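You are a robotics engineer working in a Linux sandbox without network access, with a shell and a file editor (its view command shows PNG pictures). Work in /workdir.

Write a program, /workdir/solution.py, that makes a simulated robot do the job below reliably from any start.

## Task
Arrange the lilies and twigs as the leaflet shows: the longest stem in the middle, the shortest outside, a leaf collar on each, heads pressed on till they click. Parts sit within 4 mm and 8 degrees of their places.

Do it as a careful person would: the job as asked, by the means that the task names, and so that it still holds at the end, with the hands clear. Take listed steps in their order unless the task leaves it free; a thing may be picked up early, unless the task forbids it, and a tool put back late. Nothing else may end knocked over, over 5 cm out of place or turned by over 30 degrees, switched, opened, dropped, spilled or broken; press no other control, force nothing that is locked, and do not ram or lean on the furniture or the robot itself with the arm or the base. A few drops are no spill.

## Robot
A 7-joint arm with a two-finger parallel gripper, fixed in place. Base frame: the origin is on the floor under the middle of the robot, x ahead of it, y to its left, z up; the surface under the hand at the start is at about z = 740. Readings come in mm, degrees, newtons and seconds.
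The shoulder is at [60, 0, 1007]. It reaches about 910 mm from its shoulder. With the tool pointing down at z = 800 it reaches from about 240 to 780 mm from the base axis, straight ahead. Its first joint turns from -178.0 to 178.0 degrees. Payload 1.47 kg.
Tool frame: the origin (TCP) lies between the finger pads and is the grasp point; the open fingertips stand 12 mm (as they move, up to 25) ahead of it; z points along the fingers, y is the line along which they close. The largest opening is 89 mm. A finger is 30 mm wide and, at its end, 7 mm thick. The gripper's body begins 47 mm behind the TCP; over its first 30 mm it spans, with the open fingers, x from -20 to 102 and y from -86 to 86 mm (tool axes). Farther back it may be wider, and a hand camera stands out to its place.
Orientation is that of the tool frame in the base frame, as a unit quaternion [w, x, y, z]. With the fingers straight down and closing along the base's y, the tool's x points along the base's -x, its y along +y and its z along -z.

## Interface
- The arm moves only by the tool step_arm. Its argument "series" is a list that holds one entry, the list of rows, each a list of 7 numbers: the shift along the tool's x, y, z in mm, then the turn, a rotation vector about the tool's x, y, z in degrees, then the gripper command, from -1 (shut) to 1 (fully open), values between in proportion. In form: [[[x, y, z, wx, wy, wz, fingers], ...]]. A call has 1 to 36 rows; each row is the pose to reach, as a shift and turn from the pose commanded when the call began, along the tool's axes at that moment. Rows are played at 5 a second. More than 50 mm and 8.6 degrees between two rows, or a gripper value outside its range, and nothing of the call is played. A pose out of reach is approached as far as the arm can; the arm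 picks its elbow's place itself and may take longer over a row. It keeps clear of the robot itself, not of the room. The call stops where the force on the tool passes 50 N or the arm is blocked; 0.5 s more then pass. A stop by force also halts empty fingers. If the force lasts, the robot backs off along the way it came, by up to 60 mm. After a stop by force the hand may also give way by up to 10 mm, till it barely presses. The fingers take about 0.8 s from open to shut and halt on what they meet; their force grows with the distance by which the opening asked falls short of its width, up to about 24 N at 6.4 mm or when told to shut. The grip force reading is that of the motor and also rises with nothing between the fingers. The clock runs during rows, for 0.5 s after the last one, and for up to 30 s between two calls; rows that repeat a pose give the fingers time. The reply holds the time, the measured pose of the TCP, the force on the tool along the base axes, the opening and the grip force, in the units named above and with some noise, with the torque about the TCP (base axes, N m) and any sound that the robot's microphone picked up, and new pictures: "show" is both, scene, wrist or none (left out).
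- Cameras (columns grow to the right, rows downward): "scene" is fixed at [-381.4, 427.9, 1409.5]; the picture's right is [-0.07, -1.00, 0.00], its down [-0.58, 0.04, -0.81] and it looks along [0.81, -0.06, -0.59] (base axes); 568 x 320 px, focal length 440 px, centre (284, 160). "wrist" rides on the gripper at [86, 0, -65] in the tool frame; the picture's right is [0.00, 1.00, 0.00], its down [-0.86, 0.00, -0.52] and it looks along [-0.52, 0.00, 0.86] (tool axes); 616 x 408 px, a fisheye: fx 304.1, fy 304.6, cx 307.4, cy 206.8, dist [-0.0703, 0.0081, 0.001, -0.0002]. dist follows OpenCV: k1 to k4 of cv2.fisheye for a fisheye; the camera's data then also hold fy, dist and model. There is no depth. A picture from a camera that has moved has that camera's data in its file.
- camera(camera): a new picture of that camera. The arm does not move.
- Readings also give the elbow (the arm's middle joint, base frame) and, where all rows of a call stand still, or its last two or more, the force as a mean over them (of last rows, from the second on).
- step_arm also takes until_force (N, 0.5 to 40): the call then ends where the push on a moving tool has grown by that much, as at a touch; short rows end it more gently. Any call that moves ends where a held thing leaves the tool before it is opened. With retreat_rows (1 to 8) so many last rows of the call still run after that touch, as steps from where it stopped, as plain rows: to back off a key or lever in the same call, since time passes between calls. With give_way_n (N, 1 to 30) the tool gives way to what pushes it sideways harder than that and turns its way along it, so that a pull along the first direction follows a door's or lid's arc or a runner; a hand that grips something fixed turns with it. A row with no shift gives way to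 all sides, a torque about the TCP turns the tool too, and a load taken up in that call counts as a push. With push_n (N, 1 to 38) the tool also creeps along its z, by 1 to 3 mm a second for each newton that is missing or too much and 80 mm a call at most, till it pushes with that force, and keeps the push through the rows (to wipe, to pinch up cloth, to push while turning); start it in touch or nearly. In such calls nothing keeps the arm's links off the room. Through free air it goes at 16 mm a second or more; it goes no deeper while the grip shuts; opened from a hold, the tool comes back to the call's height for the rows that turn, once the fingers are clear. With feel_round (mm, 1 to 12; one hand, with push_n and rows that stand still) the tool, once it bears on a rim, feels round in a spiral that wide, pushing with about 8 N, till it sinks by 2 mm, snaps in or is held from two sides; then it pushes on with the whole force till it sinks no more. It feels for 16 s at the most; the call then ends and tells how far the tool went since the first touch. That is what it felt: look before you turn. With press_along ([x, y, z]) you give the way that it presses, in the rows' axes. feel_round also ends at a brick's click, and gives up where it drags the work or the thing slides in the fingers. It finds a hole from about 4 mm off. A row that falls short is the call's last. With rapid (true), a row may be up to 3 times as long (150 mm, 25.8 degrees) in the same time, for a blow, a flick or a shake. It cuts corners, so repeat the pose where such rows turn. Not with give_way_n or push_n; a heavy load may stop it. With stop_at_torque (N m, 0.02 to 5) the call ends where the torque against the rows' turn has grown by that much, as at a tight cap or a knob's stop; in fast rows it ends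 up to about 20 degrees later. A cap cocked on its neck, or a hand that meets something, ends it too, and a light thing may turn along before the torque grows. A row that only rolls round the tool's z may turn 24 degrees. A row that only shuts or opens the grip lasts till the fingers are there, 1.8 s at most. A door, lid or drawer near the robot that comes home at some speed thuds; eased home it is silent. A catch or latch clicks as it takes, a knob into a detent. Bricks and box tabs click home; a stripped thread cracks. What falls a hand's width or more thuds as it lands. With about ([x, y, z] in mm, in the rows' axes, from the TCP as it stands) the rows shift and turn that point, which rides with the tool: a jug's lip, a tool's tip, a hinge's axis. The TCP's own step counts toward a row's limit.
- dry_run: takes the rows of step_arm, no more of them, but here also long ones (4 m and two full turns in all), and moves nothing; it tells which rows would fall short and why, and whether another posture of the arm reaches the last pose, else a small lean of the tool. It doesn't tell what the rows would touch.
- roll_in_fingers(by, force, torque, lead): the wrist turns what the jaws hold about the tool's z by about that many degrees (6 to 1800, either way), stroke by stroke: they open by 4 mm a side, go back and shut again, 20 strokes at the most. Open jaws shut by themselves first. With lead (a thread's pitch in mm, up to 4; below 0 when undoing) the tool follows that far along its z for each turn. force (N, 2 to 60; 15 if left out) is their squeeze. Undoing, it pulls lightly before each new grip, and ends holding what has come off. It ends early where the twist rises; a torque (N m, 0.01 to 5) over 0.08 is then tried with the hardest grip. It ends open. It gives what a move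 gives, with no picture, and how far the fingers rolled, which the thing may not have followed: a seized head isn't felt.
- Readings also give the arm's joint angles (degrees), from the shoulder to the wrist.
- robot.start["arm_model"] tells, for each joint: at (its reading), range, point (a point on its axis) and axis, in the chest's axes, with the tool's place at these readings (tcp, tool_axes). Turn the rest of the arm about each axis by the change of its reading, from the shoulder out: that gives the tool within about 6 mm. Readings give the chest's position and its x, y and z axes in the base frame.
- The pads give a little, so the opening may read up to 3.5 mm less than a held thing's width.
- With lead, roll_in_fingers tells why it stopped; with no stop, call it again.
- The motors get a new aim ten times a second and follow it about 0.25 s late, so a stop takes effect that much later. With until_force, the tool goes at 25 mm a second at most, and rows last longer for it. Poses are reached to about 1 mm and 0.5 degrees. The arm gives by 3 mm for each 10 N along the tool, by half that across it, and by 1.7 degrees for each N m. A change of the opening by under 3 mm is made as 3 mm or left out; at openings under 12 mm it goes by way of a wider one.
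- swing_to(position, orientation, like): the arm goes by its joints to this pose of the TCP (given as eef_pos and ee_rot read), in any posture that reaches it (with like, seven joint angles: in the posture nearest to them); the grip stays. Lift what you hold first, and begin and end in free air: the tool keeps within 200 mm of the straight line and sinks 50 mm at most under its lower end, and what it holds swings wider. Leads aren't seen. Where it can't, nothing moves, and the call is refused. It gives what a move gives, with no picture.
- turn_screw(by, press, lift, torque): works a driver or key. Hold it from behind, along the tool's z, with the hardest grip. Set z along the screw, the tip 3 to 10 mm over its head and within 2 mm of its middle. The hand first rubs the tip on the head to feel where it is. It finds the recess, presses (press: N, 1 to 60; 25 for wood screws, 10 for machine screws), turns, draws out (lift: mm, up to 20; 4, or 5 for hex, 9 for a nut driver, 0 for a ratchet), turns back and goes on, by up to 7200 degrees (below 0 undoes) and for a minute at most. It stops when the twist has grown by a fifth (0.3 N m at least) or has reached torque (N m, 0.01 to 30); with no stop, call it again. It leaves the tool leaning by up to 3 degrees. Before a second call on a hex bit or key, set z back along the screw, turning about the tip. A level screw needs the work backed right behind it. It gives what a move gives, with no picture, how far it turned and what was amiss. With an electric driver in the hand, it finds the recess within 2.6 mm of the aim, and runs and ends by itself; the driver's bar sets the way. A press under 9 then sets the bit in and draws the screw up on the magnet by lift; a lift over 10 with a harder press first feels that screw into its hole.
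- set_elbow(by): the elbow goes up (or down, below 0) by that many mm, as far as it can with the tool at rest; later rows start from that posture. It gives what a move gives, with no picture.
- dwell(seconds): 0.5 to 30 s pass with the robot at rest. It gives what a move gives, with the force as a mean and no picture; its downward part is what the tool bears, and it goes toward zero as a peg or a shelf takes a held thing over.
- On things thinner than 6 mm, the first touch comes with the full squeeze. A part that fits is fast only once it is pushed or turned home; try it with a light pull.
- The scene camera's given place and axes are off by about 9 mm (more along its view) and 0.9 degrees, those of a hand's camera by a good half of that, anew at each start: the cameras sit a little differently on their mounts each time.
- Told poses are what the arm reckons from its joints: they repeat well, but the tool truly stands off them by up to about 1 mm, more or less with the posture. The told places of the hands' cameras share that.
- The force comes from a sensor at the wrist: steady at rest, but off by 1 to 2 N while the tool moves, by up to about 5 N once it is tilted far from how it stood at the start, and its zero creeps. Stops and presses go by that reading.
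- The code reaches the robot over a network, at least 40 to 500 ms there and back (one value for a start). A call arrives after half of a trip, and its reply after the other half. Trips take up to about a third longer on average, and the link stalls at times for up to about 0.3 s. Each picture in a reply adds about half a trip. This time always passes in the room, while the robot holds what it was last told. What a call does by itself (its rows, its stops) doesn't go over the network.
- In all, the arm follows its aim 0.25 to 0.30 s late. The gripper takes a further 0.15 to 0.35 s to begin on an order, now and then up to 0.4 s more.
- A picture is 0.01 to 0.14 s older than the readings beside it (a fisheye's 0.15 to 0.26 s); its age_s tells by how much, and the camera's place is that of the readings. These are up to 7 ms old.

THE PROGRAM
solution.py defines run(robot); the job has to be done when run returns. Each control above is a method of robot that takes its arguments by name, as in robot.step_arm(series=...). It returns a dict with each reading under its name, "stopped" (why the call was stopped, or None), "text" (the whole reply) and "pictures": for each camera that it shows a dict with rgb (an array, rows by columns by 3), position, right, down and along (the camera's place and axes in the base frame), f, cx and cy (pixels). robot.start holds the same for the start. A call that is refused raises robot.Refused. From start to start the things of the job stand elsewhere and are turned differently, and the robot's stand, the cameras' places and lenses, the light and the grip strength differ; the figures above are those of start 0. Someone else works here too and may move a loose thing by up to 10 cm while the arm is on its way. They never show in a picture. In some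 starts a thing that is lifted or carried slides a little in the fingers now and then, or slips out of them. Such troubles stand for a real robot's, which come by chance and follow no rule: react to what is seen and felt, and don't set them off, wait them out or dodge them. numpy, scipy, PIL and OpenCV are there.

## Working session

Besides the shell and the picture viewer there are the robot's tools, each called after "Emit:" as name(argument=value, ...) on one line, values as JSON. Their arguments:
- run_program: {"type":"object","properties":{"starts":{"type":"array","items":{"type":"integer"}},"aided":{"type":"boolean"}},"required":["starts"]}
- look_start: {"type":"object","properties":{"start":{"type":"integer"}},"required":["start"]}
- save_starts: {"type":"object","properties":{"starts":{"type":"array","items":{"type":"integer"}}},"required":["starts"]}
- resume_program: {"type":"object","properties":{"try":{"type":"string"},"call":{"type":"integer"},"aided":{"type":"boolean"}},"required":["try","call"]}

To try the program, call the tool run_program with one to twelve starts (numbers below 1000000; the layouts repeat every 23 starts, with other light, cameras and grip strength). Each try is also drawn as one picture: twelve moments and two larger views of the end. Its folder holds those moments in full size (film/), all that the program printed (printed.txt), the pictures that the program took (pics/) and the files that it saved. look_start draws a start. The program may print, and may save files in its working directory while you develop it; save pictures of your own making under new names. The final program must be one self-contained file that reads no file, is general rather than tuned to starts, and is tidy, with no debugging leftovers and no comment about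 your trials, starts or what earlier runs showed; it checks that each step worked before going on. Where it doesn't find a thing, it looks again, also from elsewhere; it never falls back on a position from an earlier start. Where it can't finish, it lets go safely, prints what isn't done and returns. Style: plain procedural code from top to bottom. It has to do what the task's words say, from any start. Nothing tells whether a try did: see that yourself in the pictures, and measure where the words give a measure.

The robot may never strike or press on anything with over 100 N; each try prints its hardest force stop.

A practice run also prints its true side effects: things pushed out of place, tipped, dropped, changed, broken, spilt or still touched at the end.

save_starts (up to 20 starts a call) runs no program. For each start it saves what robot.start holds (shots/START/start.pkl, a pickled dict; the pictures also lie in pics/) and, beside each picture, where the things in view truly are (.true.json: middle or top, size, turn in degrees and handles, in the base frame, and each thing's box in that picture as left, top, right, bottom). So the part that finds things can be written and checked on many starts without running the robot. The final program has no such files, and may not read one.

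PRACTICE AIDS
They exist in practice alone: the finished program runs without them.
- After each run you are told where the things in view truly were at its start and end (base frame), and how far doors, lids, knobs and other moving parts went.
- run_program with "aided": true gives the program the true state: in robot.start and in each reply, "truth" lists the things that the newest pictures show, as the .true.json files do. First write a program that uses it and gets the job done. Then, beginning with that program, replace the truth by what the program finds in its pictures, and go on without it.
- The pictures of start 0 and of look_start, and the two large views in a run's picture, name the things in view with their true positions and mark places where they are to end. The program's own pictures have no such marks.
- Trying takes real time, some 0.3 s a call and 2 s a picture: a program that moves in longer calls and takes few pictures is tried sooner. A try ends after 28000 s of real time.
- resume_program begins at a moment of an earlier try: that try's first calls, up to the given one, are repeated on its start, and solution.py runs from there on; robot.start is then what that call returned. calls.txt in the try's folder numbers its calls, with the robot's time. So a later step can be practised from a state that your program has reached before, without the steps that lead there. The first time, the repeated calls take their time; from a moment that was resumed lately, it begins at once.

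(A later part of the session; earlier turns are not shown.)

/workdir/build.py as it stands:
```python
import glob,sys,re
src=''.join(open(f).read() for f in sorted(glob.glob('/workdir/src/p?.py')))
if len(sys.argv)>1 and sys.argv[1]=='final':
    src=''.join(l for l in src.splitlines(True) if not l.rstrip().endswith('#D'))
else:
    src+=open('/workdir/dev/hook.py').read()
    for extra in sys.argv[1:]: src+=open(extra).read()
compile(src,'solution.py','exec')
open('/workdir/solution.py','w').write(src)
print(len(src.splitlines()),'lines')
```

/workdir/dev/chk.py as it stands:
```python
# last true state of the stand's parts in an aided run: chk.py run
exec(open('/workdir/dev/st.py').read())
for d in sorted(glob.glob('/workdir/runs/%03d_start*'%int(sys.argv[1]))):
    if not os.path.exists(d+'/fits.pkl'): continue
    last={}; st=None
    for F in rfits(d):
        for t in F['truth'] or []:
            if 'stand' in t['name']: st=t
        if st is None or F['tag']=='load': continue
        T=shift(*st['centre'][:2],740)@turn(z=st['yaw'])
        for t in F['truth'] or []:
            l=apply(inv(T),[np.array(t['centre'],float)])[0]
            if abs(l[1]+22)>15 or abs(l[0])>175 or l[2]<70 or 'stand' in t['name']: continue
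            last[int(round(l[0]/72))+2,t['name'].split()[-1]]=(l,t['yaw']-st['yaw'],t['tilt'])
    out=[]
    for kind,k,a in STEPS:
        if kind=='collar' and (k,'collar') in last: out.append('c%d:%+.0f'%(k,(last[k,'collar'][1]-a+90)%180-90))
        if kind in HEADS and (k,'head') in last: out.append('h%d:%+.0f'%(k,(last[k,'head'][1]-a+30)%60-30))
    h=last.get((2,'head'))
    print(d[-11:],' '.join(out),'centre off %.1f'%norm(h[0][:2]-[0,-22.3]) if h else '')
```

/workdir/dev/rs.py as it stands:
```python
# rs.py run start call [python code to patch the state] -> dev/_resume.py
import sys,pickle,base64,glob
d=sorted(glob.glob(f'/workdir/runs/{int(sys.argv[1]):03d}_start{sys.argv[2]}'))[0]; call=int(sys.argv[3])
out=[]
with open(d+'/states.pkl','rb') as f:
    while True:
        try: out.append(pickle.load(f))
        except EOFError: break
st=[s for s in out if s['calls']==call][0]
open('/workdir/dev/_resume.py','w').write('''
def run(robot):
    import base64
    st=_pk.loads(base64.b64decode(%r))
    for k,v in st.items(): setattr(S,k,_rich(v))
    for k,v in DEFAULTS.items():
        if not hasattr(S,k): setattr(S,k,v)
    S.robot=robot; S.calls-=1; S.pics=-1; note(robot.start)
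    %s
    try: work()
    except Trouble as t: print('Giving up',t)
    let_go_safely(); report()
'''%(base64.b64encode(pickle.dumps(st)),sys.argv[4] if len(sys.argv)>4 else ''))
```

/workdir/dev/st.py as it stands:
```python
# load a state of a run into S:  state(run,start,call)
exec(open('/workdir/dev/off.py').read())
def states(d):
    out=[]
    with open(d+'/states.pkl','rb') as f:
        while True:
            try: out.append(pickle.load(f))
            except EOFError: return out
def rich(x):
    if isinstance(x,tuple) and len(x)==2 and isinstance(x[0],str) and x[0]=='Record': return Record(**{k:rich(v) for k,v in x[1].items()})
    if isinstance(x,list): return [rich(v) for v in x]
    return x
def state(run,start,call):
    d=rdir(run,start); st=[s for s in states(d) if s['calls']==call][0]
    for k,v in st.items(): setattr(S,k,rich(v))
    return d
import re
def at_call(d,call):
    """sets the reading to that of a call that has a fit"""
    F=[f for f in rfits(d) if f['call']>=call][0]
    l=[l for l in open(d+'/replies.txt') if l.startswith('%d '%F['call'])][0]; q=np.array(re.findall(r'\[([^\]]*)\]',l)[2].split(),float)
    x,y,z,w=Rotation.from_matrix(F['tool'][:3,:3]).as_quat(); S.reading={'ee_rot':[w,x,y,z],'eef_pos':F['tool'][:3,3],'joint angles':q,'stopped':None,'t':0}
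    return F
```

```bash
cd /workdir && cat src/p6*.py
```

```text
# ---------------------------------------------------------------- choosing grasps and places

def hold(pivot, heading, tilt, x, z, width, opening, cost, contacts, roll=0, direct=False):
    """Variants of one way to grip a part, each given by where the hand stands on the part.

    The pivot, a frame in the part, lies at x and z in the tool. Of each group of contacts (given
    across and along the pivot's z), one has to lie between the pads. A direct grasp is fit for
    putting the part in its place; the others serve to lay it down better."""
    heading, tilt, x, roll, cost, direct = np.broadcast_arrays(heading, tilt, x, roll, cost, direct)
    return Record(pivot=pivot, heading=heading, tilt=tilt, x=x, z=z, roll=roll, width=width,
                  opening=opening, cost=cost.astype(float), direct=direct,
                  contacts=[np.insert(np.array(group, float), 1, 0, axis=1) for group in contacts])


def lying_rod_holds(part):
    """Across the rod from above; fit for putting it in place where the hand stays off the stand."""
    length = 2 * SHAPES[part.kind].middle
    tilt, swerve = combinations([-120, -100, -90, -80, -62, 62, 80, 90, 100, 120],
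                                [0, -14, 14, -28, 28])
    heading = bearing(part.pose[2, :3]) + 180 * (tilt > 0) + swerve
    cost = abs(swerve) + 30 * (tilt < 0) + 60 * (abs(abs(tilt) - 90) > 15)
    if part.kind == "twig":
        spots = [(49, 6), (30, 6), (8, 6), (100, 10), (150, 10), (200, 8)]
    else:
        spots = [(height, 6) for height in length - np.array([2, 18, 34, 77, 92, 120, 145])
                 if height > 0]
    return [hold(shift(z=height), heading, tilt, 0, 17, width, 12 + width,
                 cost + 0.3 * abs(height - 50) + 20 * (width - 6), [[(0, -10), (0, 0), (0, 10)]],
                 direct=height > 45 and width == 6)
            for height, width in spots]


def rod_holds(part):
    """Along a standing rod, between the buds if it is a twig; best not with the camera in line."""
    if part.pose[2, 2] < 0.7:
        return lying_rod_holds(part)
    tilt, side = combinations([0, 12, 24, 35, 45, 66, 78, -12, -24, -35], [90, -90])
    if part.kind != "twig":
        tilt, side = combinations([0, 12, 24, 40, 66, -15, -30], np.arange(0, 360, 15))
    x = np.sign(tilt) * np.minimum(0, 15 - 32 * sin(abs(tilt)))
    cost = 0.8 * abs(tilt) + 70 * ramp(abs(tilt - 45), 30, 12)
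    if part.kind != "twig":
        return [hold(shift(z=STEM_LENGTH[part.kind] - 28), side, tilt, x, 24.4, 6, 24, cost,
                     [[(0, 14)]], direct=True)]
    return [hold(shift(z=182 - 17 * pair), 131.25 - 137.5 * pair + side, tilt, x, 24.4, 6.7, 30,
                 cost + 10 * pair, [[(0, 14)]], direct=True) for pair in range(3)]


def collar_holds():
    """Across the tube, a leaf's edges, both leaves' tips, the tube's foot, the tube's two ends,
    and a leaf's faces."""
    edges = [(-17, 8), (17, 8), (-21, 11), (21, 11)]
    holds = []
    for rolls, offsets in (([0], [0, -4, 4, -8, 8, -11, 11]), ([-14, 14], [0, -4, 4])):
        heading, tilt, roll, x = combinations([0, 180], np.arange(-60, 61, 15), rolls, offsets)
        holds.append(hold(shift(z=12), heading, tilt, x, 13, 14, 25,
                          0.7 * abs(tilt) + 3 * abs(roll) + 0.8 * abs(x),
                          [[(0, -2), (0, 1)], [(0, -9), (0, -5), *edges]], roll, direct=True))
    heading, tilt, x = combinations([0, 180], np.arange(-60, 61, 15), [-17, 17, -24, 24])
    holds.append(hold(shift(z=12), heading, tilt, x, 13, 14.4, 25, 70 + 0.7 * abs(tilt), [edges[2:]]))
    heading, tilt, x = combinations([90, -90], np.arange(-180, 180, 15), [0, -6, 6, -10, 10])
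    holds.append(hold(shift(z=28.3), heading, tilt, x, 3, 83.5, FULL_GAP, 50 + 0.5 * abs(x), [[(0, 0)]]))
    heading, tilt, x = combinations([90, -90], np.arange(75, 286, 15), [-11, -6, 0, 6, 11])
    holds += [hold(shift(z=4), heading, tilt, x, z, 14, 21, 90, [[(0, -2)]]) for z in (17, 21)]
    heading, tilt, x = combinations([0, 180], np.arange(-30, 31, 15), [0, -3, 3])
    holds += [hold(shift(z=8.7) @ turn(x=side), heading, tilt, x, 17, 17.5, 28, 70, [[(0, 3)]])
              for side in (90, -90)]
    heading, tilt, x = combinations([0, 180], np.arange(-45, 46, 15), [-14, -11, -8, 8, 11, 14])
    return holds + [hold(turn(z=leaf) @ shift(32, 0, 28) @ turn(x=side), heading, tilt, x, 18, 4.5, 16,
                         80 + 0.3 * abs(tilt), [[(-3, 3), (3, 3)]])
                    for leaf in (0, 180) for side in (90, -90)]


def head_holds():
    """Across two opposite petal tips, two pairs of them or any two, by the cup, and by the tube."""
    heading, tilt = combinations(np.arange(0, 360, 60), [-25, -35, -45, -55, -65, -75, -90, -105,
                                                         -120, -12, 0, 20, 40, 60, 75, 90, 105, 120])
    top, cost, direct = shift(z=HEAD_HEIGHT), 0.5 * abs(tilt + 45), (tilt > -80) & (tilt < -20)
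    tips = hold(top, heading + 30, tilt, 0, 12, 56, 68, cost, [[(0, 0)]], direct=direct)
    pairs = hold(top, heading, tilt, 0, 6, 49.6, 62, cost + 10, [[(-12, 0)], [(12, 0)]], direct=direct)
    heading, tilt, swerve = combinations(np.arange(0, 360, 60), np.arange(-135, 150, 15), [0, -15, 15])
    rim = hold(top, heading + swerve, tilt, 0, 6, 49.6, 62, 40 + abs(swerve), [[(-13.7, 0), (13.7, 0)]])
    heading, tilt, x = combinations(np.arange(0, 360, 15), np.arange(-135, 150, 15), [0, -6, 6])
    cup = hold(shift(z=30), heading, tilt, x, 12, 33, 48, 45, [[(0, 7)]])
    heading, tilt, x = combinations(np.arange(0, 360, 15), np.arange(-165, 181, 30), [-9, 9])
    return [tips, pairs, rim, cup, hold(shift(z=9), heading, tilt, x, 17, 13.6, 25, 90, [[(0, 2)]])]


def pad_cover(points, gap):
    """How far inside the pads' outline the best of these points (m, n, 3) of the tool lies."""
    depth = fingertip(gap) - points[..., 2]
    return np.minimum(15 - abs(points[..., 0]), np.minimum(depth, 37 - depth)).max(1)


def crowding(distance):
    """The cost of coming this near to something; infinite where it would be touched."""
    return np.where(distance > 0.3, 60 / (1 + np.maximum(distance, 0)), np.inf)


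def sweep_distance(poses, gap, balls):
    """For each series of poses (m, k, 4, 4), the hand's least distance from the spheres;
    below zero where it would meet a solid."""
    flat = poses.reshape(-1, 4, 4)
    distance = np.where(hand_distance(flat, gap) > 0.3, ball_distance(flat, gap, balls), -1)
    return distance.reshape(len(poses), -1).min(1)


def free_grasps(part, way, direct):
    """The variants of a hold that grip the part well where it lies and touch nothing else."""
    own, others, pivot = SHAPES[part.kind].balls, obstacles(part), way.pivot
    square = pivot @ hand_axes(way.heading, way.tilt) @ shift(-way.x, 0, -way.z)
    tools = part.pose @ pivot @ turn(x=way.roll) @ inv(pivot) @ square
    tips = apply(tools, np.vstack([vectors(*combinations(
        [-15, 0, 15], [-gap / 2 - 6.5, -gap / 2, gap / 2, gap / 2 + 6.5], [fingertip(gap)]))
        for gap in (way.width, way.opening)]))
    lift = np.maximum(0, 0.9 + (support_height(tips, 2) - tips[..., 2]).max(1))
    upward = tools[:, 2, :3] * [1, 0, 1]
    tools = tools @ pose_of(upward * (lift / (norm(upward, axis=1) ** 2 + 1e-6))[:, None])
    gripped = inv(pivot @ turn(x=-way.roll) @ inv(pivot) @ inv(part.pose) @ tools)
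    pivots = pivot @ turn(z=way.heading)
    cover = np.min([pad_cover(apply(gripped @ pivots, group), way.width) for group in way.contacts], 0)
    live = np.nonzero((cover > (1.2 if part.kind in RODS else 2.5)) & (tools[:, 2, 2] < -0.3)
                      & (way.direct | (not direct)) & (reach_left(tools) > 0))[0]
    live = live[ball_distance(inv(gripped[live]), max(way.width + 1, 6), own) > -1.5]
    if not len(live):
        return []
    way_in = tools[live, None] @ shift(z=-np.array([0, 8, 18, 30, 45, 70]))
    way_up = shift(z=np.array([0, 15, 35, 60])) @ tools[live, None]
    cost = way.cost[live] + 60 / cover[live] + setback_cost(way_in[:, -1]) + crowding(np.minimum.reduce([
        sweep_distance(way_in, way.opening, np.vstack([others, moved_balls(part.pose, own, -1)])),
        sweep_distance(way_up, way.width, others),
        sweep_distance(tools[live, None], (way.width + way.opening) / 2, others)]))
    return [Record(tool=tools[k], cost=total, width=way.width, opening=way.opening, pivot=pivots[k],
                   in_hand=gripped[k],
                   style=(pivot[2, 3], way.width, way.tilt[k], way.x[k], round(lift[k] / 4)))
            for k, total in zip(live, cost) if np.isfinite(total)]


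def feasible_grasps(part, direct, previous=None):
    """The grasps by which the arm can take the part as it lies.

    Kinds of grasp that were tried on it cost more, and so does a change from the previous plan."""
    grasps = []
    for way in (rod_holds(part) if part.kind in RODS else head_holds() if part.kind in HEADS
                else collar_holds()):
        found = free_grasps(part, way, direct) if way.direct.any() or not direct else []
        for grasp in found:
            grasp.cost += 40 * part.tried.count(grasp.style)
            if previous:
                grasp.cost += min(30, sum(apart(previous.tool, grasp.tool)))
        grasps += sorted(found, key=lambda grasp: grasp.cost)[:70]
    if not grasps:
        return []
    tools = np.array([grasp.tool for grasp in grasps])
    stops = np.stack([tools @ shift(z=-70), tools, shift(z=55) @ tools], 1)
    for grasp, joints, effort in zip(grasps, *best_postures(stops)):
        grasp.joints, grasp.cost = joints, grasp.cost + effort
    return [grasp for grasp in grasps if np.isfinite(grasp.cost)]


def stem_in(socket):
    return next((part for part in S.parts if part.step is not None and part.kind in RODS
                 and STEPS[part.step][1] == socket), None)


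def nominal_pose(step):
    """Where the part of this step belongs, on its stem as that stands or in its socket."""
    kind, socket, direction = STEPS[step]
    stand = S.fixtures["stand"]
    if kind in RODS:
        return stand @ SOCKETS[socket]
    stem = stem_in(socket)
    top = place_of(stem) @ shift(z=STEM_LENGTH[stem.kind])
    along = (inv(top) @ stand @ turn(z=direction))[:3, 0]
    return top @ turn(z=bearing(along)) @ shift(z=-COLLAR_DROP if kind == "collar" else -HEAD_DEPTH)


def places_for(step):
    """The poses at which the part of this step may be let go.

    way is the direction from which it comes in, and entry how far along that it first engages.
    A collar that cannot go on in its direction goes on in another, to be turned afterwards."""
    kind = STEPS[step][0]
    if kind in RODS:
        spin, short = combinations(np.arange(0, 360, 15), [0, 13])
        entry, cost = SOCKET_DEPTH - short, 3.0 * short
    elif kind == "collar":
        spin, short = combinations(np.arange(0, 360, 22.5), [0, 10, 22, 36])
        twist = abs((spin + 90) % 180 - 90)
        entry, cost = COLLAR_DROP - short, 2.0 * short + 110 * (twist > 0) + 0.7 * twist
    else:
        spin, short = combinations(np.arange(0, 360, 15), [0])
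        entry, cost = HEAD_DEPTH - short, 70.0 * (spin % 60 > 0)
    poses = nominal_pose(step) @ shift(z=short) @ turn(z=spin)
    return Record(poses=poses, way=poses[0, :3, 2], entry=entry, cost=cost, direct=True)


def rack_places():
    """The poses of a rod in the holes of the rack that are known to be free, with entry and cost."""
    holes = S.fixtures["rack"] @ S.holes
    feet = np.array([place_of(part)[:3, 3] for part in S.parts])
    holes = holes[norm(holes[:, None, :3, 3] - feet, axis=-1).min(1) > 15]
    hole, spin, short = combinations(np.arange(len(holes)), np.arange(0, 360, 30), [0, 14])
    cost = 2.0 * short + 150 * (S.load.failures if S.load else 0)
    return holes[hole] @ shift(z=short) @ turn(z=spin), RACK_DEPTH - short, cost


def rods_in_place():
    """All the rods as they will stand."""
    return [Record(kind=kind, pose=SOCKETS[socket], step=step)
            for step, (kind, socket, _) in enumerate(STEPS) if kind in RODS]


def free_spots(part):
    """The three roomiest spots within easy reach and their costs; tall things need more room."""
    grid = level_grid((400, 0), 700, 20, 0).reshape(-1, 3)
    grid[:, 2], reach = support_height(grid), norm(grid[:, :2], axis=1)
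    grid = grid[(reach > 330) & (reach < 700) & (depth_in(S.outline, grid) > 70)
                & ~over_fixture("leaflet", grid, 90) & ~over_fixture("stand", grid)]
    balls = np.vstack([obstacles(part)] + [
        moved_balls(place_of(rod), SHAPES[rod.kind].balls[::4]) for rod in rods_in_place()])
    need = SHAPES[part.kind].middle + 45 + 0.6 * np.maximum(balls[:, 2] - grid[:, 2:], 0)
    room = (norm(balls[:, :2] - grid[:, None, :2], axis=-1) / need).min(1)
    cost = (130 * (1.2 - np.minimum(room, 1.2)) + 0.03 * norm(grid - middle_of(part), axis=1)
            + 0.25 * np.maximum(0, abs(norm(grid[:, :2], axis=1) - 530) - 70))
    spots = []
    while len(spots) < 3 and len(grid):
        spots.append((grid[cost.argmin()], cost.min()))
        grid, cost = [values[norm(grid - spots[-1][0], axis=1) > 120] for values in (grid, cost)]
    return spots


def easy_rests(part):
    """Ways of resting in which a part is easy to take, or else lies as it did, and their costs.

    They are given on a spot at the origin, with x pointing away from the robot."""
    if part.kind in RODS:
        yaw, spin = combinations([0, 90, 180, 270], np.arange(0, 360, 15))
        return (shift(z=8) @ turn(z=yaw) @ turn(y=90) @ turn(z=spin)
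                @ shift(z=-SHAPES[part.kind].middle)), np.full(len(yaw), 150)
    if part.kind == "collar":
        yaw, lean, spin = combinations([0, -45, 45, 90], [0, -10, 10, -88, 88], [0, 180])
        rests = turn(z=yaw) @ shift(z=3 + 7.2 * abs(sin(lean))) @ turn(x=lean) @ turn(z=spin)
    else:
        yaw, lean, spin = combinations([0, -50, 50, -100, 100], [0], np.arange(30, 390, 60))
        rests = turn(z=180 + yaw) @ shift(-30, 0, 15) @ turn(y=73.5) @ turn(z=spin)
    as_it_lay = turn(z=-bearing(middle_of(part))) @ pose_of(np.zeros(3), part.pose[:3, :3])
    balls = moved_balls(as_it_lay, SHAPES[part.kind].balls)
    as_it_lay = shift(z=4 + (balls[:, 3] - balls[:, 2]).max()) @ as_it_lay
    return (np.vstack([rests, turn(z=[0, -60, 60]) @ as_it_lay]),
            np.r_[0.2 * abs(yaw) + 2.5 * abs(lean), 420, 420, 420])


def spare_places(part):
    """The poses at which a part may be laid down for later, if need be from a little height."""
    rests, effort = easy_rests(part)
    choices = [(shift(z=drop) @ pose_of(spot) @ turn(z=bearing(spot)) @ rests, 0 * effort,
                cost + effort + 25 * drop) for spot, cost in free_spots(part) for drop in (0, 6, 15)]
    if part.kind in RODS:
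        choices.append(rack_places())
    poses, entry, cost = map(np.concatenate, zip(*choices))
    return Record(poses=poses, way=UP, entry=entry, cost=cost, direct=False)


def plan_put(part, grasp, in_hand, places):
    """The best of the places for a part that is held like this, or None."""
    tools, balls = places.poses @ inv(in_hand), obstacles(part)
    load, steps = Record(kind=part.kind, in_hand=in_hand), np.array([8, 18, 30, 45, 60])
    spare = reach_left(pose_of(np.outer(places.entry + 45, places.way)) @ tools)
    heights = (np.outer(places.entry, [0, 0.25, 0.5, 0.75, 1, 1, 1])
               + np.outer(np.clip(25 + spare, 20, 45), [0, 0, 0, 0, 0, 0.45, 1]))
    way_in = pose_of(heights[..., None] * places.way) @ tools[:, None]
    distance, angle = apart(tool_pose(), tools)
    costs = places.cost + 0.1 * angle * (distance < 150) + setback_cost(way_in[:, -1])
    live = np.nonzero((tools[:, 2, 2] < 0.25) & (reach_left(way_in[:, -1]) > 0))[0]
    if len(live):
        live = live[hand_distance(tools[live], grasp.opening) > 0.3]
    live, best = live[np.argsort(costs[live])], None
    for batch in np.split(live, np.arange(12, len(live), 12))[:8]:
        if not len(batch) or best and best.cost < costs[batch[0]] + 12:
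            break
        ways_out = (tools[batch, None] @ shift(z=-steps),
                    pose_of(np.outer(steps, places.way)) @ tools[batch, None])
        back, up = [np.minimum(sweep_distance(way, grasp.opening, balls),
                               np.maximum(0.5, reach_left(way[:, -1]))) for way in ways_out]
        cost = costs[batch] + crowding(np.minimum.reduce([
            sweep_distance(way_in[batch], grasp.width, balls),
            sweep_distance(tools[batch, None], grasp.opening, balls),
            load_distance(way_in[batch, -1], load, balls) + 2, np.maximum(back, up)]))
        free = np.nonzero(np.isfinite(cost))[0]
        if not len(free):
            continue
        joints, effort = best_postures(way_in[batch[free]][:, [-1, 0]])
        total = cost[free] + effort
        k = free[total.argmin()]
        if total.min() < (best.cost if best else np.inf):
            best = Record(pose=places.poses[batch[k]], way=places.way, entry=places.entry[batch[k]],
                          hover=way_in[batch[k], -1], joints=joints[total.argmin()],
                          cost=total.min(), exact=places.cost[batch[k]] == 0,
                          along_tool=back[k] >= min(up[k], 4))
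    return best


def plan_grasp(part, places, previous=None):
    """The grasp that is best for both taking the part and putting it at one of the places."""
    puts, best = {}, None
    for grasp in sorted(feasible_grasps(part, places.direct, previous), key=lambda g: g.cost):
        cheapest_put = min((put.cost for put in puts.values() if put), default=0)
        if best and grasp.cost + 0.5 * cheapest_put > best.total or len(puts) > 25:
            break
        if grasp.style not in puts:
            puts[grasp.style] = plan_put(part, grasp, grasp.in_hand, places)
        grasp.put = puts[grasp.style]
        grasp.total = grasp.cost + grasp.put.cost if grasp.put else np.inf
        if grasp.total < (best.total if best else np.inf):
            best = grasp
    log('plan', part.kind, middle_of(part), 'n', len(puts), best and (np.array(best.style), '%.0f+%.0f' % (best.cost, best.put.cost), best.joints))  #D
    return best


def plan_nudge(collar, angle):
    """How the shut fingers can turn a collar on its stem by this angle, by pushing a leaf along.

    Gives the tool's poses along the push, which keeps its axes, and a posture; or None."""
    pose, own, sense = place_of(collar), SHAPES["collar"].balls, np.sign(angle)
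    on_leaf = norm(own[:, :2], axis=1) > 15
    before, after = (moved_balls(pose @ turn(z=spin), own[on_leaf]) for spin in (0, angle))
    others = np.vstack([obstacles(collar), moved_balls(pose, own[~on_leaf], 1.5)])
    leaf, radius, heading, tilt, roll = combinations([0, 180], [30, 38, 44], np.arange(0, 360, 30),
                                                     [5, 20, 35, 50], np.arange(0, 360, 45))
    axes = hand_axes(heading, tilt) @ turn(z=roll) @ shift(z=-fingertip(0))

    def tools(k, angles, error=0):
        tips = pose @ turn(z=leaf[k, None] + angles) @ shift(radius[k, None] + error, 0, 17 + error)
        return pose_of(tips[..., :3, 3]) @ axes[k, None]

    def lag(k, spin, leaves, room, error=0):
        """By how many degrees the fingertips are behind a leaf when they are this near to it."""
        lags = np.arange(80, 0, -2.0)
        poses = tools(k, spin - sense * lags, error)
        distance = ball_distance(poses.reshape(-1, 4, 4), 0, leaves).reshape(len(k), -1) - room
        first = np.maximum((distance < 0).argmax(1), 1)
        a, b = np.take_along_axis(distance, first[:, None] + [-1, 0], 1).T
        return np.where((a >= 0) & (b < 0), lags[first] + 2 * b / (b - a - 1e-9), np.nan)

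    every = np.arange(len(leaf))
    rough = tools(every, np.array([0, angle]) - sense * 25)
    live = every[(reach_left(rough[:, 0] @ shift(z=-50)) > 0) & (reach_left(rough[:, 1]) > 0)]
    if len(live):
        room = sweep_distance(rough[live], 0, others)
        live = live[np.argsort(crowding(room) + 0.3 * tilt[live])[:min(120, (room > 0.3).sum())]]
    if not len(live):
        return None
    first, last = -sense * lag(live, 0, before, 5), angle - sense * lag(live, angle, after, 0)
    doubt = abs(angle - sense * lag(live, angle, after, 0, 3) - last)
    live, first, last, doubt = [a[np.isfinite(first + doubt)] for a in (live, first, last, doubt)]
    if not len(live):
        return None
    push = tools(live, np.linspace(first, last, 6, axis=1))
    off = tools(live, last[:, None] - sense * 8)
    back = shift(z=-np.array([0, 8, 18, 30, 50]))
    onward = unit(push[:, -1, :3, 3] - push[:, -2, :3, 3])
    cost = (6 * doubt + 60 * abs((push[:, 0, :3, 2] * onward).sum(1)) + 0.3 * abs(tilt[live])
            + 0.5 * abs(angle - last) + setback_cost(push[:, 0] @ back[-1])
            + crowding(np.minimum.reduce([
                sweep_distance(push, 0, others),
                sweep_distance(push[:, :1] @ back, 0, np.vstack([others, before])),
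                sweep_distance(off @ back, 0, np.vstack([others, after]))])))
    chosen = np.argsort(cost)[:min(24, np.isfinite(cost).sum())]
    if not len(chosen):
        return None
    stops = np.stack([push[chosen, 0] @ back[-1], push[chosen, 0], push[chosen, -1]], 1)
    joints, effort = best_postures(stops)
    best = np.argmin(effort + cost[chosen])
    k = chosen[best]
    log('nudge plan %.1f' % angle, len(chosen), leaf[live[k]], radius[live[k]], heading[live[k]], tilt[live[k]], roll[live[k]], 'lag %.1f doubt %.1f cost %.0f+%.0f' % (angle - last[k], doubt[k], cost[k], effort[best]))  #D
    return Record(angle=angle, push=push[k], off=off[k, 0], hover=stops[best, 0],
                  joints=joints[best]) if np.isfinite(effort[best]) else None
```

```bash
cd /workdir && export OMP_NUM_THREADS=1 OPENBLAS_NUM_THREADS=1 && (timeout 560 python dev/t23.py 14 4:1 > /tmp/a.txt 2>&1 & timeout 560 python dev/t23.py 20 3:1 > /tmp/b.txt 2>&1; wait); cat /tmp/a.txt /tmp/b.txt
```

```text
14 OK  calls 522 U 2 arm 4 t199
4:1 OK [0 aside yellow] [0 aside collar] {13 drop collar r370 u0.0} [13 aside collar] [13 aside collar] {15 drop white r470 u0.3} calls 665 U 6 arm 28 t295
20 OK [0 aside collar] [17 aside yellow] calls 563 U 4 arm 21 t215
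3:1 OK [0 aside collar] {2 drop twig r775 u0.0} {7 drop short r505 u-0.0} {10 drop collar r581 u-1.0} [13 aside collar] [13 aside collar] {13 drop collar r457 u0.0} [13 aside collar] [15 aside white] [17 aside yellow] [18 aside white] calls 783 U 10 arm 9 t308
```

```bash
cd /workdir && python dev/rs.py 31 83 368 && python build.py dev/_resume.py && W=170 ./lg 31 83 1 1000 | grep -n "=== step" | sed -n 1,18p
```

```text
2686 lines
1:=== step 1 [('twig', 6, 0)] call 54 t 211 real 293
18:=== step 2 [('twig', 7, 0)] call 81 t 299 real 340
35:=== step 3 [('twig', 8, 0)] call 107 t 379 real 383
51:=== step 4 [('long', 2, 0)] call 137 t 463 real 433
66:=== step 5 [('medium', 1, 0)] call 163 t 538 real 479
82:=== step 6 [('medium', 3, 0)] call 185 t 602 real 526
97:=== step 7 [('short', 0, 0)] call 210 t 678 real 572
114:=== step 8 [('short', 4, 0)] call 238 t 755 real 622
129:=== step 9 [('collar', 0, 55)] call 263 t 826 real 671
149:=== step 10 [('collar', 4, 125)] call 290 t 927 real 766
168:=== step 11 [('collar', 1, 115)] call 316 t 1024 real 847
186:=== step 12 [('collar', 3, 65)] call 340 t 1114 real 913
203:=== step 13 [('collar', 2, 80)] call 368 t 1204 real 983
208:=== step 13 [('collar', 2, 80)] call 374 t 1229 real 1009
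214:=== step 13 [('collar', 2, 80)] call 382 t 1259 real 1026
223:=== step 13 [('collar', 2, 80)] call 390 t 1286 real 1042
230:=== step 13 [('collar', 2, 80)] call 396 t 1307 real 1054
237:=== step 13 [('collar', 2, 80)] call 402 t 1329 real 1067
```

Emit:
resume_program(try="031_start83", call=368, aided=true)

```text
start 83: the program ran to its end; ended at 1795 s after 189 calls; force stops 0; side effects: none; picture: runs/032_start83/film.png
truly, at the start (base frame, mm): wooden flower stand middle [384.0, 385.0, 773.0], turned -41.0 degrees; short green stem middle [97.0, 625.0, 796.0], turned -40.0 degrees; green leaf collar middle [378.0, 227.0, 755.0], turned -8.0 degrees; medium green stem middle [136.0, 671.0, 808.0], turned -40.0 degrees; green leaf collar middle [585.0, 344.0, 755.0], turned -41.0 degrees; long green stem middle [182.0, 632.0, 821.0], turned -40.0 degrees; green leaf collar middle [525.0, 439.0, 755.0], turned -52.0 degrees; medium green stem middle [189.0, 548.0, 808.0], turned -40.0 degrees; green leaf collar middle [721.0, -1.0, 755.0], turned -129.0 degrees; short green stem middle [143.0, 586.0, 796.0], turned -40.0 degrees; green leaf collar middle [458.0, 43.0, 755.0], turned 124.0 degrees; brown willow twig middle [198.0, 718.0, 852.0], turned -40.0 degrees; brown willow twig middle [267.0, 661.0, 852.0], turned -40.0 degrees; brown willow twig middle [249.0, 779.0, 852.0], turned -40.0 degrees; brown willow twig middle [318.0, 721.0, 852.0], turned -40.0 degrees; white lily head middle [688.0, 185.0, 767.0], turned -113.0 degrees
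truly, at the end (base frame, mm): wooden flower stand middle [384.0, 385.0, 773.0], turned -41.0 degrees; green leaf collar middle [477.0, 275.0, 840.0], turned -97.0 degrees; medium green stem middle [424.0, 321.0, 840.0], turned -20.0 degrees; green leaf collar middle [426.0, 319.0, 866.0], turned -157.0 degrees; long green stem middle [369.0, 368.0, 853.0], turned -66.0 degrees; green leaf collar middle [369.0, 368.0, 891.0], turned -141.0 degrees; green leaf collar middle [262.0, 462.0, 840.0], turned 10.0 degrees; green leaf collar middle [312.0, 417.0, 866.0], turned 73.0 degrees; brown willow twig middle [382.0, 446.0, 883.0], turned 66.0 degrees; brown willow twig middle [325.0, 495.0, 882.0], turned 59.0 degrees; brown willow twig middle [501.0, 341.0, 882.0], turned 48.0 degrees; brown willow twig middle [444.0, 392.0, 883.0], turned -56.0 degrees; white lily head middle [253.0, 470.0, 895.0], turned 79.0 degrees; yellow lily head middle [307.0, 422.0, 921.0], turned -160.0 degrees; white lily head middle [485.0, 267.0, 895.0], turned 79.0 degrees; yellow lily head middle [432.0, 314.0, 921.0], turned -99.0 degrees
All twigs, stems, collars and heads are in place.
```

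```bash
cd /workdir && ./sm 32 83; python dev/chk.py 32; python dev/rs.py 31 89 540 && python build.py dev/_resume.py
```

```text
s14 #397  g56.0 U e e
s17 #490  g56.0 e e
s19 #551 
032_start83 c0:-4 c4:-1 c1:-1 c3:-1 c2:+0 h0:+0 h1:+1 
2686 lines
```

Emit:
resume_program(try="031_start89", call=540, aided=true)

```text
start 89: the program ran to its end; ended at 1721 s after 47 calls; force stops 0; side effects: none; picture: runs/033_start89/film.png
truly, at the start (base frame, mm): wooden flower stand middle [547.0, 21.0, 773.0], turned -117.0 degrees; short green stem middle [406.0, 385.0, 796.0], turned -84.0 degrees; green leaf collar middle [465.0, -323.0, 767.0], turned 174.0 degrees; medium green stem middle [466.0, 391.0, 808.0], turned -84.0 degrees; green leaf collar middle [297.0, -347.0, 755.0], turned -107.0 degrees; long green stem middle [472.0, 331.0, 821.0], turned -84.0 degrees; green leaf collar middle [339.0, -7.0, 755.0], turned -54.0 degrees; medium green stem middle [418.0, 266.0, 808.0], turned -84.0 degrees; green leaf collar middle [479.0, -198.0, 755.0], turned -178.0 degrees; short green stem middle [412.0, 325.0, 796.0], turned -84.0 degrees; green leaf collar middle [674.0, -280.0, 755.0], turned -33.0 degrees; brown willow twig middle [543.0, 381.0, 852.0], turned -84.0 degrees; brown willow twig middle [552.0, 292.0, 852.0], turned -84.0 degrees; brown willow twig middle [622.0, 389.0, 852.0], turned -84.0 degrees; brown willow twig middle [631.0, 300.0, 852.0], turned -84.0 degrees; white lily head middle [271.0, -178.0, 752.0], turned 34.0 degrees
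truly, at the end (base frame, mm): wooden flower stand middle [547.0, 21.0, 773.0], turned -117.0 degrees; green leaf collar middle [591.0, 158.0, 840.0], turned -61.0 degrees; medium green stem middle [560.0, 95.0, 840.0], turned -96.0 degrees; green leaf collar middle [561.0, 99.0, 866.0], turned 177.0 degrees; long green stem middle [527.0, 31.0, 853.0], turned -155.0 degrees; green leaf collar middle [527.0, 32.0, 891.0], turned 143.0 degrees; medium green stem middle [495.0, -32.0, 840.0], turned -142.0 degrees; green leaf collar middle [463.0, -95.0, 840.0], turned 7.0 degrees; green leaf collar middle [492.0, -35.0, 866.0], turned 131.0 degrees; brown willow twig middle [569.0, -35.0, 883.0], turned -59.0 degrees; brown willow twig middle [605.0, 39.0, 883.0], turned -40.0 degrees; brown willow twig middle [534.0, -103.0, 882.0], turned -76.0 degrees; brown willow twig middle [639.0, 106.0, 882.0], turned -28.0 degrees; white lily head middle [527.0, 31.0, 947.0], turned -178.0 degrees; yellow lily head middle [489.0, -42.0, 921.0], turned -116.0 degrees; white lily head middle [597.0, 169.0, 895.0], turned 2.0 degrees
All twigs, stems, collars and heads are in place.
```

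```bash
cd /workdir && W=170 ./lg 33 89 1 1000 | head -60; W=170 ./lg 31 73 1 1000 | sed -n 1,80p | cut -c1-170
```

```text
=== step 18 [('white', 2, 0)] call 540 t 1597 real 603
plan white [269.8 -178. 751.5] n 1 (([61.5, 56. , -45. , 0. , 0. ]), '50+10', ([57. , 74.1, -95.8, 133.3, 51.7, 88.9, 121.3]))
hub [57. -14. -95.8 87. 0. 106. 121.3]
untwist [-71.5 5.6 23.3 77.2 9.8 114. 113.3] [55.4 70.1 -105.6 124.2 42.4 97.8 122.5]
 fit part white #552 p2 d [0.1 1. 0.4 -0.2 -0.7 0.4] score 0.76 ERR [0.5 0.6 0.8] tilt 67/67 yaw 36/34.0
plan white [270.2 -177.1 752.3] n 1 (([61.5, 56. , -45. , 0. , 0. ]), '53+7', ([57.5, 72.7, -96.2, 134.1, 51.3, 87.9, 121.4]))
 fit part white #555 p3 d [0. 0.1 -0.4 0.4 0.1 0.8] score 0.80 ERR [0.2 0.6 0.5] tilt 67/67 yaw 37/34.0
plan white [269.9 -177.1 752. ] n 1 (([61.5, 56. , -45. , 0. , 0. ]), '51+7', ([54.3, 86.3, -99.4, 132.3, 58.6, 99.1, 114.5]))
gap 55.9 56 [-0.2 -0.3 0.2 -0.1 0.2 0. ]
 fit load white #566 p5 d [0.8 -1.1 -0.6 0.8 0.6 0.6] score 0.54 0.56 ERR [0.1 0. 0.1] tilt 1/1 yaw -176/-177.0
 fit placed2 long #566 p5 d [-0.2 0. 0. -0.4 0.6 -0. ] score 0.92 0.09 ERR [-0.1 0.6 -0. ] tilt 1/0 yaw -72/-155.0
 fit load white #569 p7 d [0.1 -0. 0.2 -0. -0.4 0.4] score 0.56 0.55 ERR [0.3 -1. 0.7] tilt 1/1 yaw -176/-177.0
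 fit placed2 long #569 p7 d [1.2 -0.9 0. -0.7 0. -0. ] score 0.93 0.14 ERR [-0.4 -0.2 -0. ] tilt 1/0 yaw -72/-155.0
engage [-2.1 0. ] False height 2.2 of 12.5 [0.3, 0.0, 0.9]
 call 572 None ['heard: snap']
press True True height 0.5 [0.4, 0.0, 18.8]
upright [-0.2 -0.5 0. ]
 fit placed2 white #578 p9 d [0.3 0.8 -0.2 -0.3 0.2 2.1] score 0.46 0.77 -0.22 2.03 ERR [-0.3 -0.4 -0.2] tilt 0/0 yaw -175/-178.0
=== step 19 [] call 578 t 1698 real 666
untwist [67.6 -14.1 -37.9 116.6 -44.6 66.4 82.6] [-10.3 -22.6 -3.6 129.1 32.8 57. -70.3]
 fit placed5 twig #587 p13 d [0.1 -0.1 0. -0.2 0.1 0. ] score 0.57 0.96 ERR [-1.2 -0.7 0.4] tilt 13/13 yaw -28/-28.0
 fit placed6 twig #587 p13 d [0.5 -0.5 0. -0.6 -0.2 0. ] score 0.59 1.00 ERR [-0.6 -0.7 0.2] tilt 10/10 yaw -43/-40.0
 fit placed7 twig #587 p13 d [0.3 -0.7 0. -0.1 0.4 0. ] score 0.64 0.99 ERR [-1.3 -0. 0.1] tilt 10/10 yaw -57/-59.0
 fit placed8 twig #587 p13 d [0.3 -0. 0. 0.3 0.6 0. ] score 0.69 0.88 ERR [-0.9 0.3 0.1] tilt 13/13 yaw -72/-76.0
 fit placed0 collar #587 p13 d [-0.2 -0.3 0.4 0.6 0. -1.7] score 0.89 0.21 0.44 -1.27 ERR [0.1 -0.5 0.5] tilt 15/13 yaw -61/-61.0
 fit placed4 collar #587 p13 d [-1. -1.2 -0.9 0.7 0. -0.2] score 0.88 0.23 -0.24 1.35 ERR [-0.5 -1. -0.5] tilt 14/13 yaw -172/7.0
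 fit placed1 collar #587 p13 d [0. -0.6 -0.2 0.4 0.5 -0.8] score 0.89 0.27 0.28 -1.09 ERR [-1. -1.4 0. ] tilt 8/8 yaw -3/177.0
 fit placed3 collar #587 p13 d [-0. -1.4 -1.9 1.2 0.2 1.2] score 0.91 0.27 -0.05 2.97 ERR [0.3 -1. -0.4] tilt 6/7 yaw -49/131.0
 fit placed2 collar #587 p13 d [-0.1 -0.4 -0.8 0.2 0.1 0.5] score 0.93 0.21 -0.77 0.24 ERR [-0.1 -0.8 -0.5] tilt 0/0 yaw -37/143.0
 fit placed0 white #587 p13 d [-1.2 0. 0.1 0. -0.6 1.9] score 0.69 0.62 0.54 0.80 ERR [69.6 136.8 -51.8] tilt 13/0 yaw -56/-178.0
 fit placed4 white #587 p13 d [-0. -1.6 0.3 1.1 0.1 0.7] score 0.75 0.45 0.98 1.15 ERR [-69.6 -137.6 -51.7] tilt 13/0 yaw 125/-178.0
 fit placed1 yellow #587 p13 d [-2.4 1.1 -1.1 -0.6 -0.8 -0.3] score 0.75 0.40 -0.67 1.31 
 fit placed3 yellow #587 p13 d [0.3 -0.8 -0.4 0.1 -0.1 2.7] score 0.70 0.31 0.32 1.92 
 fit placed2 white #587 p13 d [-0.6 -0. 2.5 -0.1 -0.2 -3.1] score 0.55 0.51 2.25 -1.03 ERR [0.4 -0.4 2.2] tilt 0/0 yaw -178/-178.0
tries [0, 0, 0, 0, 0, 0, 0, 0, 0, 0, 0, 0, 0, 0, 0, 0, 0, 0, 1, 1]
=== step 1 [('twig', 6, 0)] call 242 t 816 real 835
plan twig [424.7 231.4 850.7] n 1 (([182. , 6.7, 0. , 0. , 0. ]), '12+3', ([31.5, -9.6, -0.2, 118.3, 1.2, 70.9, -84.1]))
plan twig [523.9 298.7 850.7] n 1 (([182. , 6.7, 0. , 0. , 0. ]), '12+3', ([32. , 13.3, -0. , 91.3, 1.2, 74.5, -85.6]))
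plan twig [446.5 185.6 850.7] n 1 (([182. , 6.7, 0. , 0. , 0. ]), '18+3', ([25.4, -13.9, -0.1, 123.1, 0.3, 67.6, 40.7]))
gone twig [446.5 185.6 850.7]
 found twig True [435.7 233.4 811. ] 0.47 [0. 0. 1.]
 fit part twig #245 p90 d [-0.7 -0.3 -0. -0.5 -0.1 4.3] score 0.65 ERR [0.5 0. 0.5] tilt 1/1 yaw -102/-105.0
plan twig [425.5 232.1 850.7] n 0 None
TROUBLE the twig cannot be taken as it lies 
=== step 1 [('twig', 6, 0)] call 245 t 828 real 842
plan twig [425.5 232.1 850.7] n 0 None
plan twig [523.9 298.7 850.7] n 1 (([182. , 6.7, 0. , 0. , 0. ]), '12+2', ([32. , 13.3, -0. , 91.3, 1.2, 74.5, -85.6]))
plan twig [434.6 236.8 850.8] n 0 None
 fit part twig #249 p92 d [-1. -0.3 -0. -0.3 -0.1 2.1] score 0.77 ERR [0.4 0.8 0.5] tilt 1/1 yaw -102/-105.0
plan twig [524.4 299.8 850.7] n 1 (([182. , 6.7, 0. , 0. , 0. ]), '16+2', ([32. , 14. , -0. , 90.4, 1.3, 75.1, -87.8]))
 fit part twig #252 p93 d [0.6 0.5 0. 0.2 -0.3 2.4] score 0.75 ERR [0.6 0.6 0.5] tilt 1/1 yaw -99/-105.0
plan twig [524.6 299.6 850.8] n 1 (([182. , 6.7, 0. , 0. , 0. ]), '15+2', ([32.1, 14.1, -0. , 90.2, 1. , 75.2, -89.9]))
gap 6.4 6.7 [0. 0.8 0.1 -0.5 -0. -0.1]
 fit load twig #259 p95 d [-0.7 -0.6 0.5 1.7 -1.2 5.5] score 0.67 0.67 ERR [1.1 -0. 1. ] tilt 6/7 yaw 141/135.0
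 fit stand stand #259 p95 d [0.4 -0.1 0. 0. 0. 0. ] score 0.30 0.30 1.87 
 fit load twig #262 p97 d [0.1 -0. 0. 0.1 0.4 0.2] score 0.70 0.70 ERR [0.4 -0.6 -0.9] tilt 8/8 yaw 151/144.0
 fit stand stand #262 p97 d [0.1 0.1 0. 0. 0. -0. ] score 0.32 0.32 3.75 
 socket 6 [0.6 -0.1 -0.1] 0.28 1.00
engage [-0.4 0. ] True height -0.6 of 27.5 [0.5, 0.6, 2.0]
 fit stand stand #268 p99 d [-0.4 -0.3 0. 0. 0. 0. ] score 0.27 0.27 2.00 
 fit placed6 twig #268 p99 d [0.8 0.5 0. 1.4 -2. -0. ] score 0.57 1.00 ERR [-0.3 -0.6 0.3] tilt 10/10 yaw 150/144.0
=== step 2 [('twig', 7, 0)] call 268 t 886 real 881
plan twig [425.5 232.1 850.7] n 0 None
plan twig [434.6 236.8 850.8] n 0 None
plan twig [434.6 236.8 850.8] n 0 None
plan twig [425.5 232.1 850.7] n 0 None
plan twig [425.5 232.1 850.7] n 0 None
plan long [362.1 295.7 821. ] n 1 (([122., 6., 0., 0., 0.]), '10+1', ([44.1, -8.1, -0.1, 126.5, 0.4, 61.9, -1.1]))
 fit part long #272 p101 d [-0.4 -1.1 0. -0.3 0.2 -0. ] score 0.78 ERR [-1. -2. 0.] tilt 1/0 yaw -0/-105.0
plan long [362. 295. 821.] n 1 (([122., 6., 0., 0., 0.]), '11+1', ([44.1, -7.8, -0.1, 126.2, 0.3, 62.3, -1. ]))
 fit part long #275 p102 d [-0.3 -0.5 0. -0.4 0.2 -0. ] score 0.79 ERR [-1. -1.9 0. ] tilt 1/0 yaw -0/-105.0
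plan long [362. 295.1 821. ] n 1 (([122., 6., 0., 0., 0.]), '11+1', ([44.2, -7.3, -0. , 125.5, 0.2, 62.9, -0.8]))
gap 6.0 6 [0.2 0.1 0.3 0.1 -0.1 0.1]
 fit load long #282 p104 d [0.4 -0.5 -0.4 -0.2 -0.9 0. ] score 0.77 0.79 ERR [0.7 -1.2 1.5] tilt 2/2 yaw -14/-116.0
 fit load long #285 p106 d [0. -0.3 -0.3 0.2 0. 0. ] score 0.78 0.78 ERR [0.5 -1.2 1.4] tilt 1/1 yaw -0/-102.0
engage [-0.6 0. ] False height 0.9 of 30.0 [-0.2, 0.7, 0.8]
plan twig [434.6 236.8 850.8] n 0 None
plan twig [442. 115. 880.7] n 1 (([182. , 6.7, -12. , -0. , 0. ]), '20+2', ([18.7, 13.8, 0.5, 85.4, -1.4, 102.9, 23.1]))
 fit part twig #293 p108 d [0.7 0.4 0.5 0.3 -0.3 0.3] score 0.58 ERR [0.4 -0.4 0.8] tilt 13/13 yaw 136/135.0
plan twig [442.2 115.3 881.1] n 1 (([182. , 6.7, -12. , -0. , 0. ]), '22+2', ([18.7, 14.6, 0.4, 84.4, -1.4, 103.6, 22.8]))
 fit part twig #296 p109 d [-0.2 -0.4 -0.1 -0.2 0. 0.2] score 0.59 ERR [0.6 -0.5 0.7] tilt 13/13 yaw 136/135.0
plan twig [442.3 115.3 881. ] n 1 (([182. , 6.7, -12. , -0. , 0. ]), '21+2', ([18.7, 14.4, 0.4, 84.6, -1.4, 103.4, 22.5]))
gap 6.9 6.7 [0.1 0.5 0.2 -0.6 -0.4 0.4]
 fit load twig #304 p111 d [0.9 -0.6 -0.6 1.6 0.1 -0. ] score 0.77 0.79 ERR [0.7 -0.6 -1.1] tilt 4/4 yaw 168/168.0
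 fit load twig #307 p113 d [0.2 -0.7 0.3 0.4 0.1 1.1] score 0.73 0.77 ERR [0.2 -0.1 -0.6] tilt 2/2 yaw 173/171.0
 call 309 stopped in row 5: the held thing left the tool; the commanded pose is now the measured one []
TROUBLE the twig slipped out of the fingers 
=== step 2 [('twig', 7, 0)] call 509 t 1645 real 1499
plan twig [425.5 232.1 850.7] n 0 None
plan twig [434.6 236.8 850.8] n 0 None
plan twig [434.6 236.8 850.8] n 0 None
plan twig [425.5 232.1 850.7] n 0 None
plan twig [425.5 232.1 850.7] n 0 None
plan long [524.2 298.9 821.9] n 2 (([122., 6., -15., -0., 0.]), '23+2', ([32. , 34.5, -0.1, 68.3, 1.3, 91.2, 0.7]))
 fit part long #512 p172 d [-2.3 -1.4 -0.9 -2.1 0.9 -0. ] score 0.78 ERR [-0.6 -0.4 0. ] tilt 1/0 yaw -14/-116.0
plan long [523.4 300.6 821. ] n 1 (([122., 6., -15., -0., 0.]), '29+3', ([32.6, 38.7, -0.1, 61.7, 0.6, 95.7, 1.5]))
 fit part long #515 p173 d [0.1 -0.1 -0. -0. -0. -0. ] score 0.77 ERR [-0.5 -0.5 0. ] tilt 1/0 yaw -14/-116.0
plan long [523.5 300.5 821. ] n 1 (([122., 6., -15., -0., 0.]), '23+3', ([32.6, 38.7, -0.1, 61.7, 0.6, 95.7, 1.6]))
gap 6.0 6 [0. -0. -0.1 -0.2 0. -0.1]
 fit load long #522 p175 d [-0.2 -0.5 0.2 -0.1 -0.6 -0. ] score 0.74 0.75 ERR [0.1 -1. 0.6] tilt 0/1 yaw 0/-102.0
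 fit load long #525 p177 d [-0.4 -0.3 0.5 0.1 -0.4 -0. ] score 0.78 0.78 ERR [0.1 -1.1 0.2] tilt 2/2 yaw -14/-117.0
engage [-0.6 0. ] False height 32.8 of 30.0 [-0.3, 0.6, 1.2]
engage [-2.2 0. ] False height 33.0 of 30.0 [0.3, 0.7, 0.9]
engage [1. 0.] False height 31.9 of 30.0 [0.2, 0.4, 0.8]
engage [-1.4 1.4] False height 33.1 of 30.0 [-0.2, 0.6, 1.0]
engage [-1.4 -1.4] False height 33.0 of 30.0 [0.0, 0.8, 1.4]
engage [0.2 1.4] False height 33.0 of 30.0 [-0.2, 0.8, 1.2]
engage [0.2 -1.4] False height 32.9 of 30.0 [-0.4, 0.8, 1.0]
engage [-3. 1.4] False height 32.9 of 30.0 [-0.2, 0.4, 1.0]
engage [-3. -1.4] False height 32.7 of 30.0 [-0.1, 0.6, 1.1]
engage [1.8 1.4] False height 32.7 of 30.0 [0.1, 0.8, 1.0]
engage [1.8 -1.4] False height 33.0 of 30.0 [0.0, 0.8, 1.2]
engage [-3.8 0. ] False height 33.0 of 30.0 [-0.3, 0.7, 0.8]
engage [2.6 0. ] False height 0.7 of 30.0 [0.2, 0.9, 0.7]
plan twig [434.6 236.8 850.8] n 0 None
```

```bash
cd /workdir && python build.py && cp -r src src_v9
```

```text
2674 lines
```

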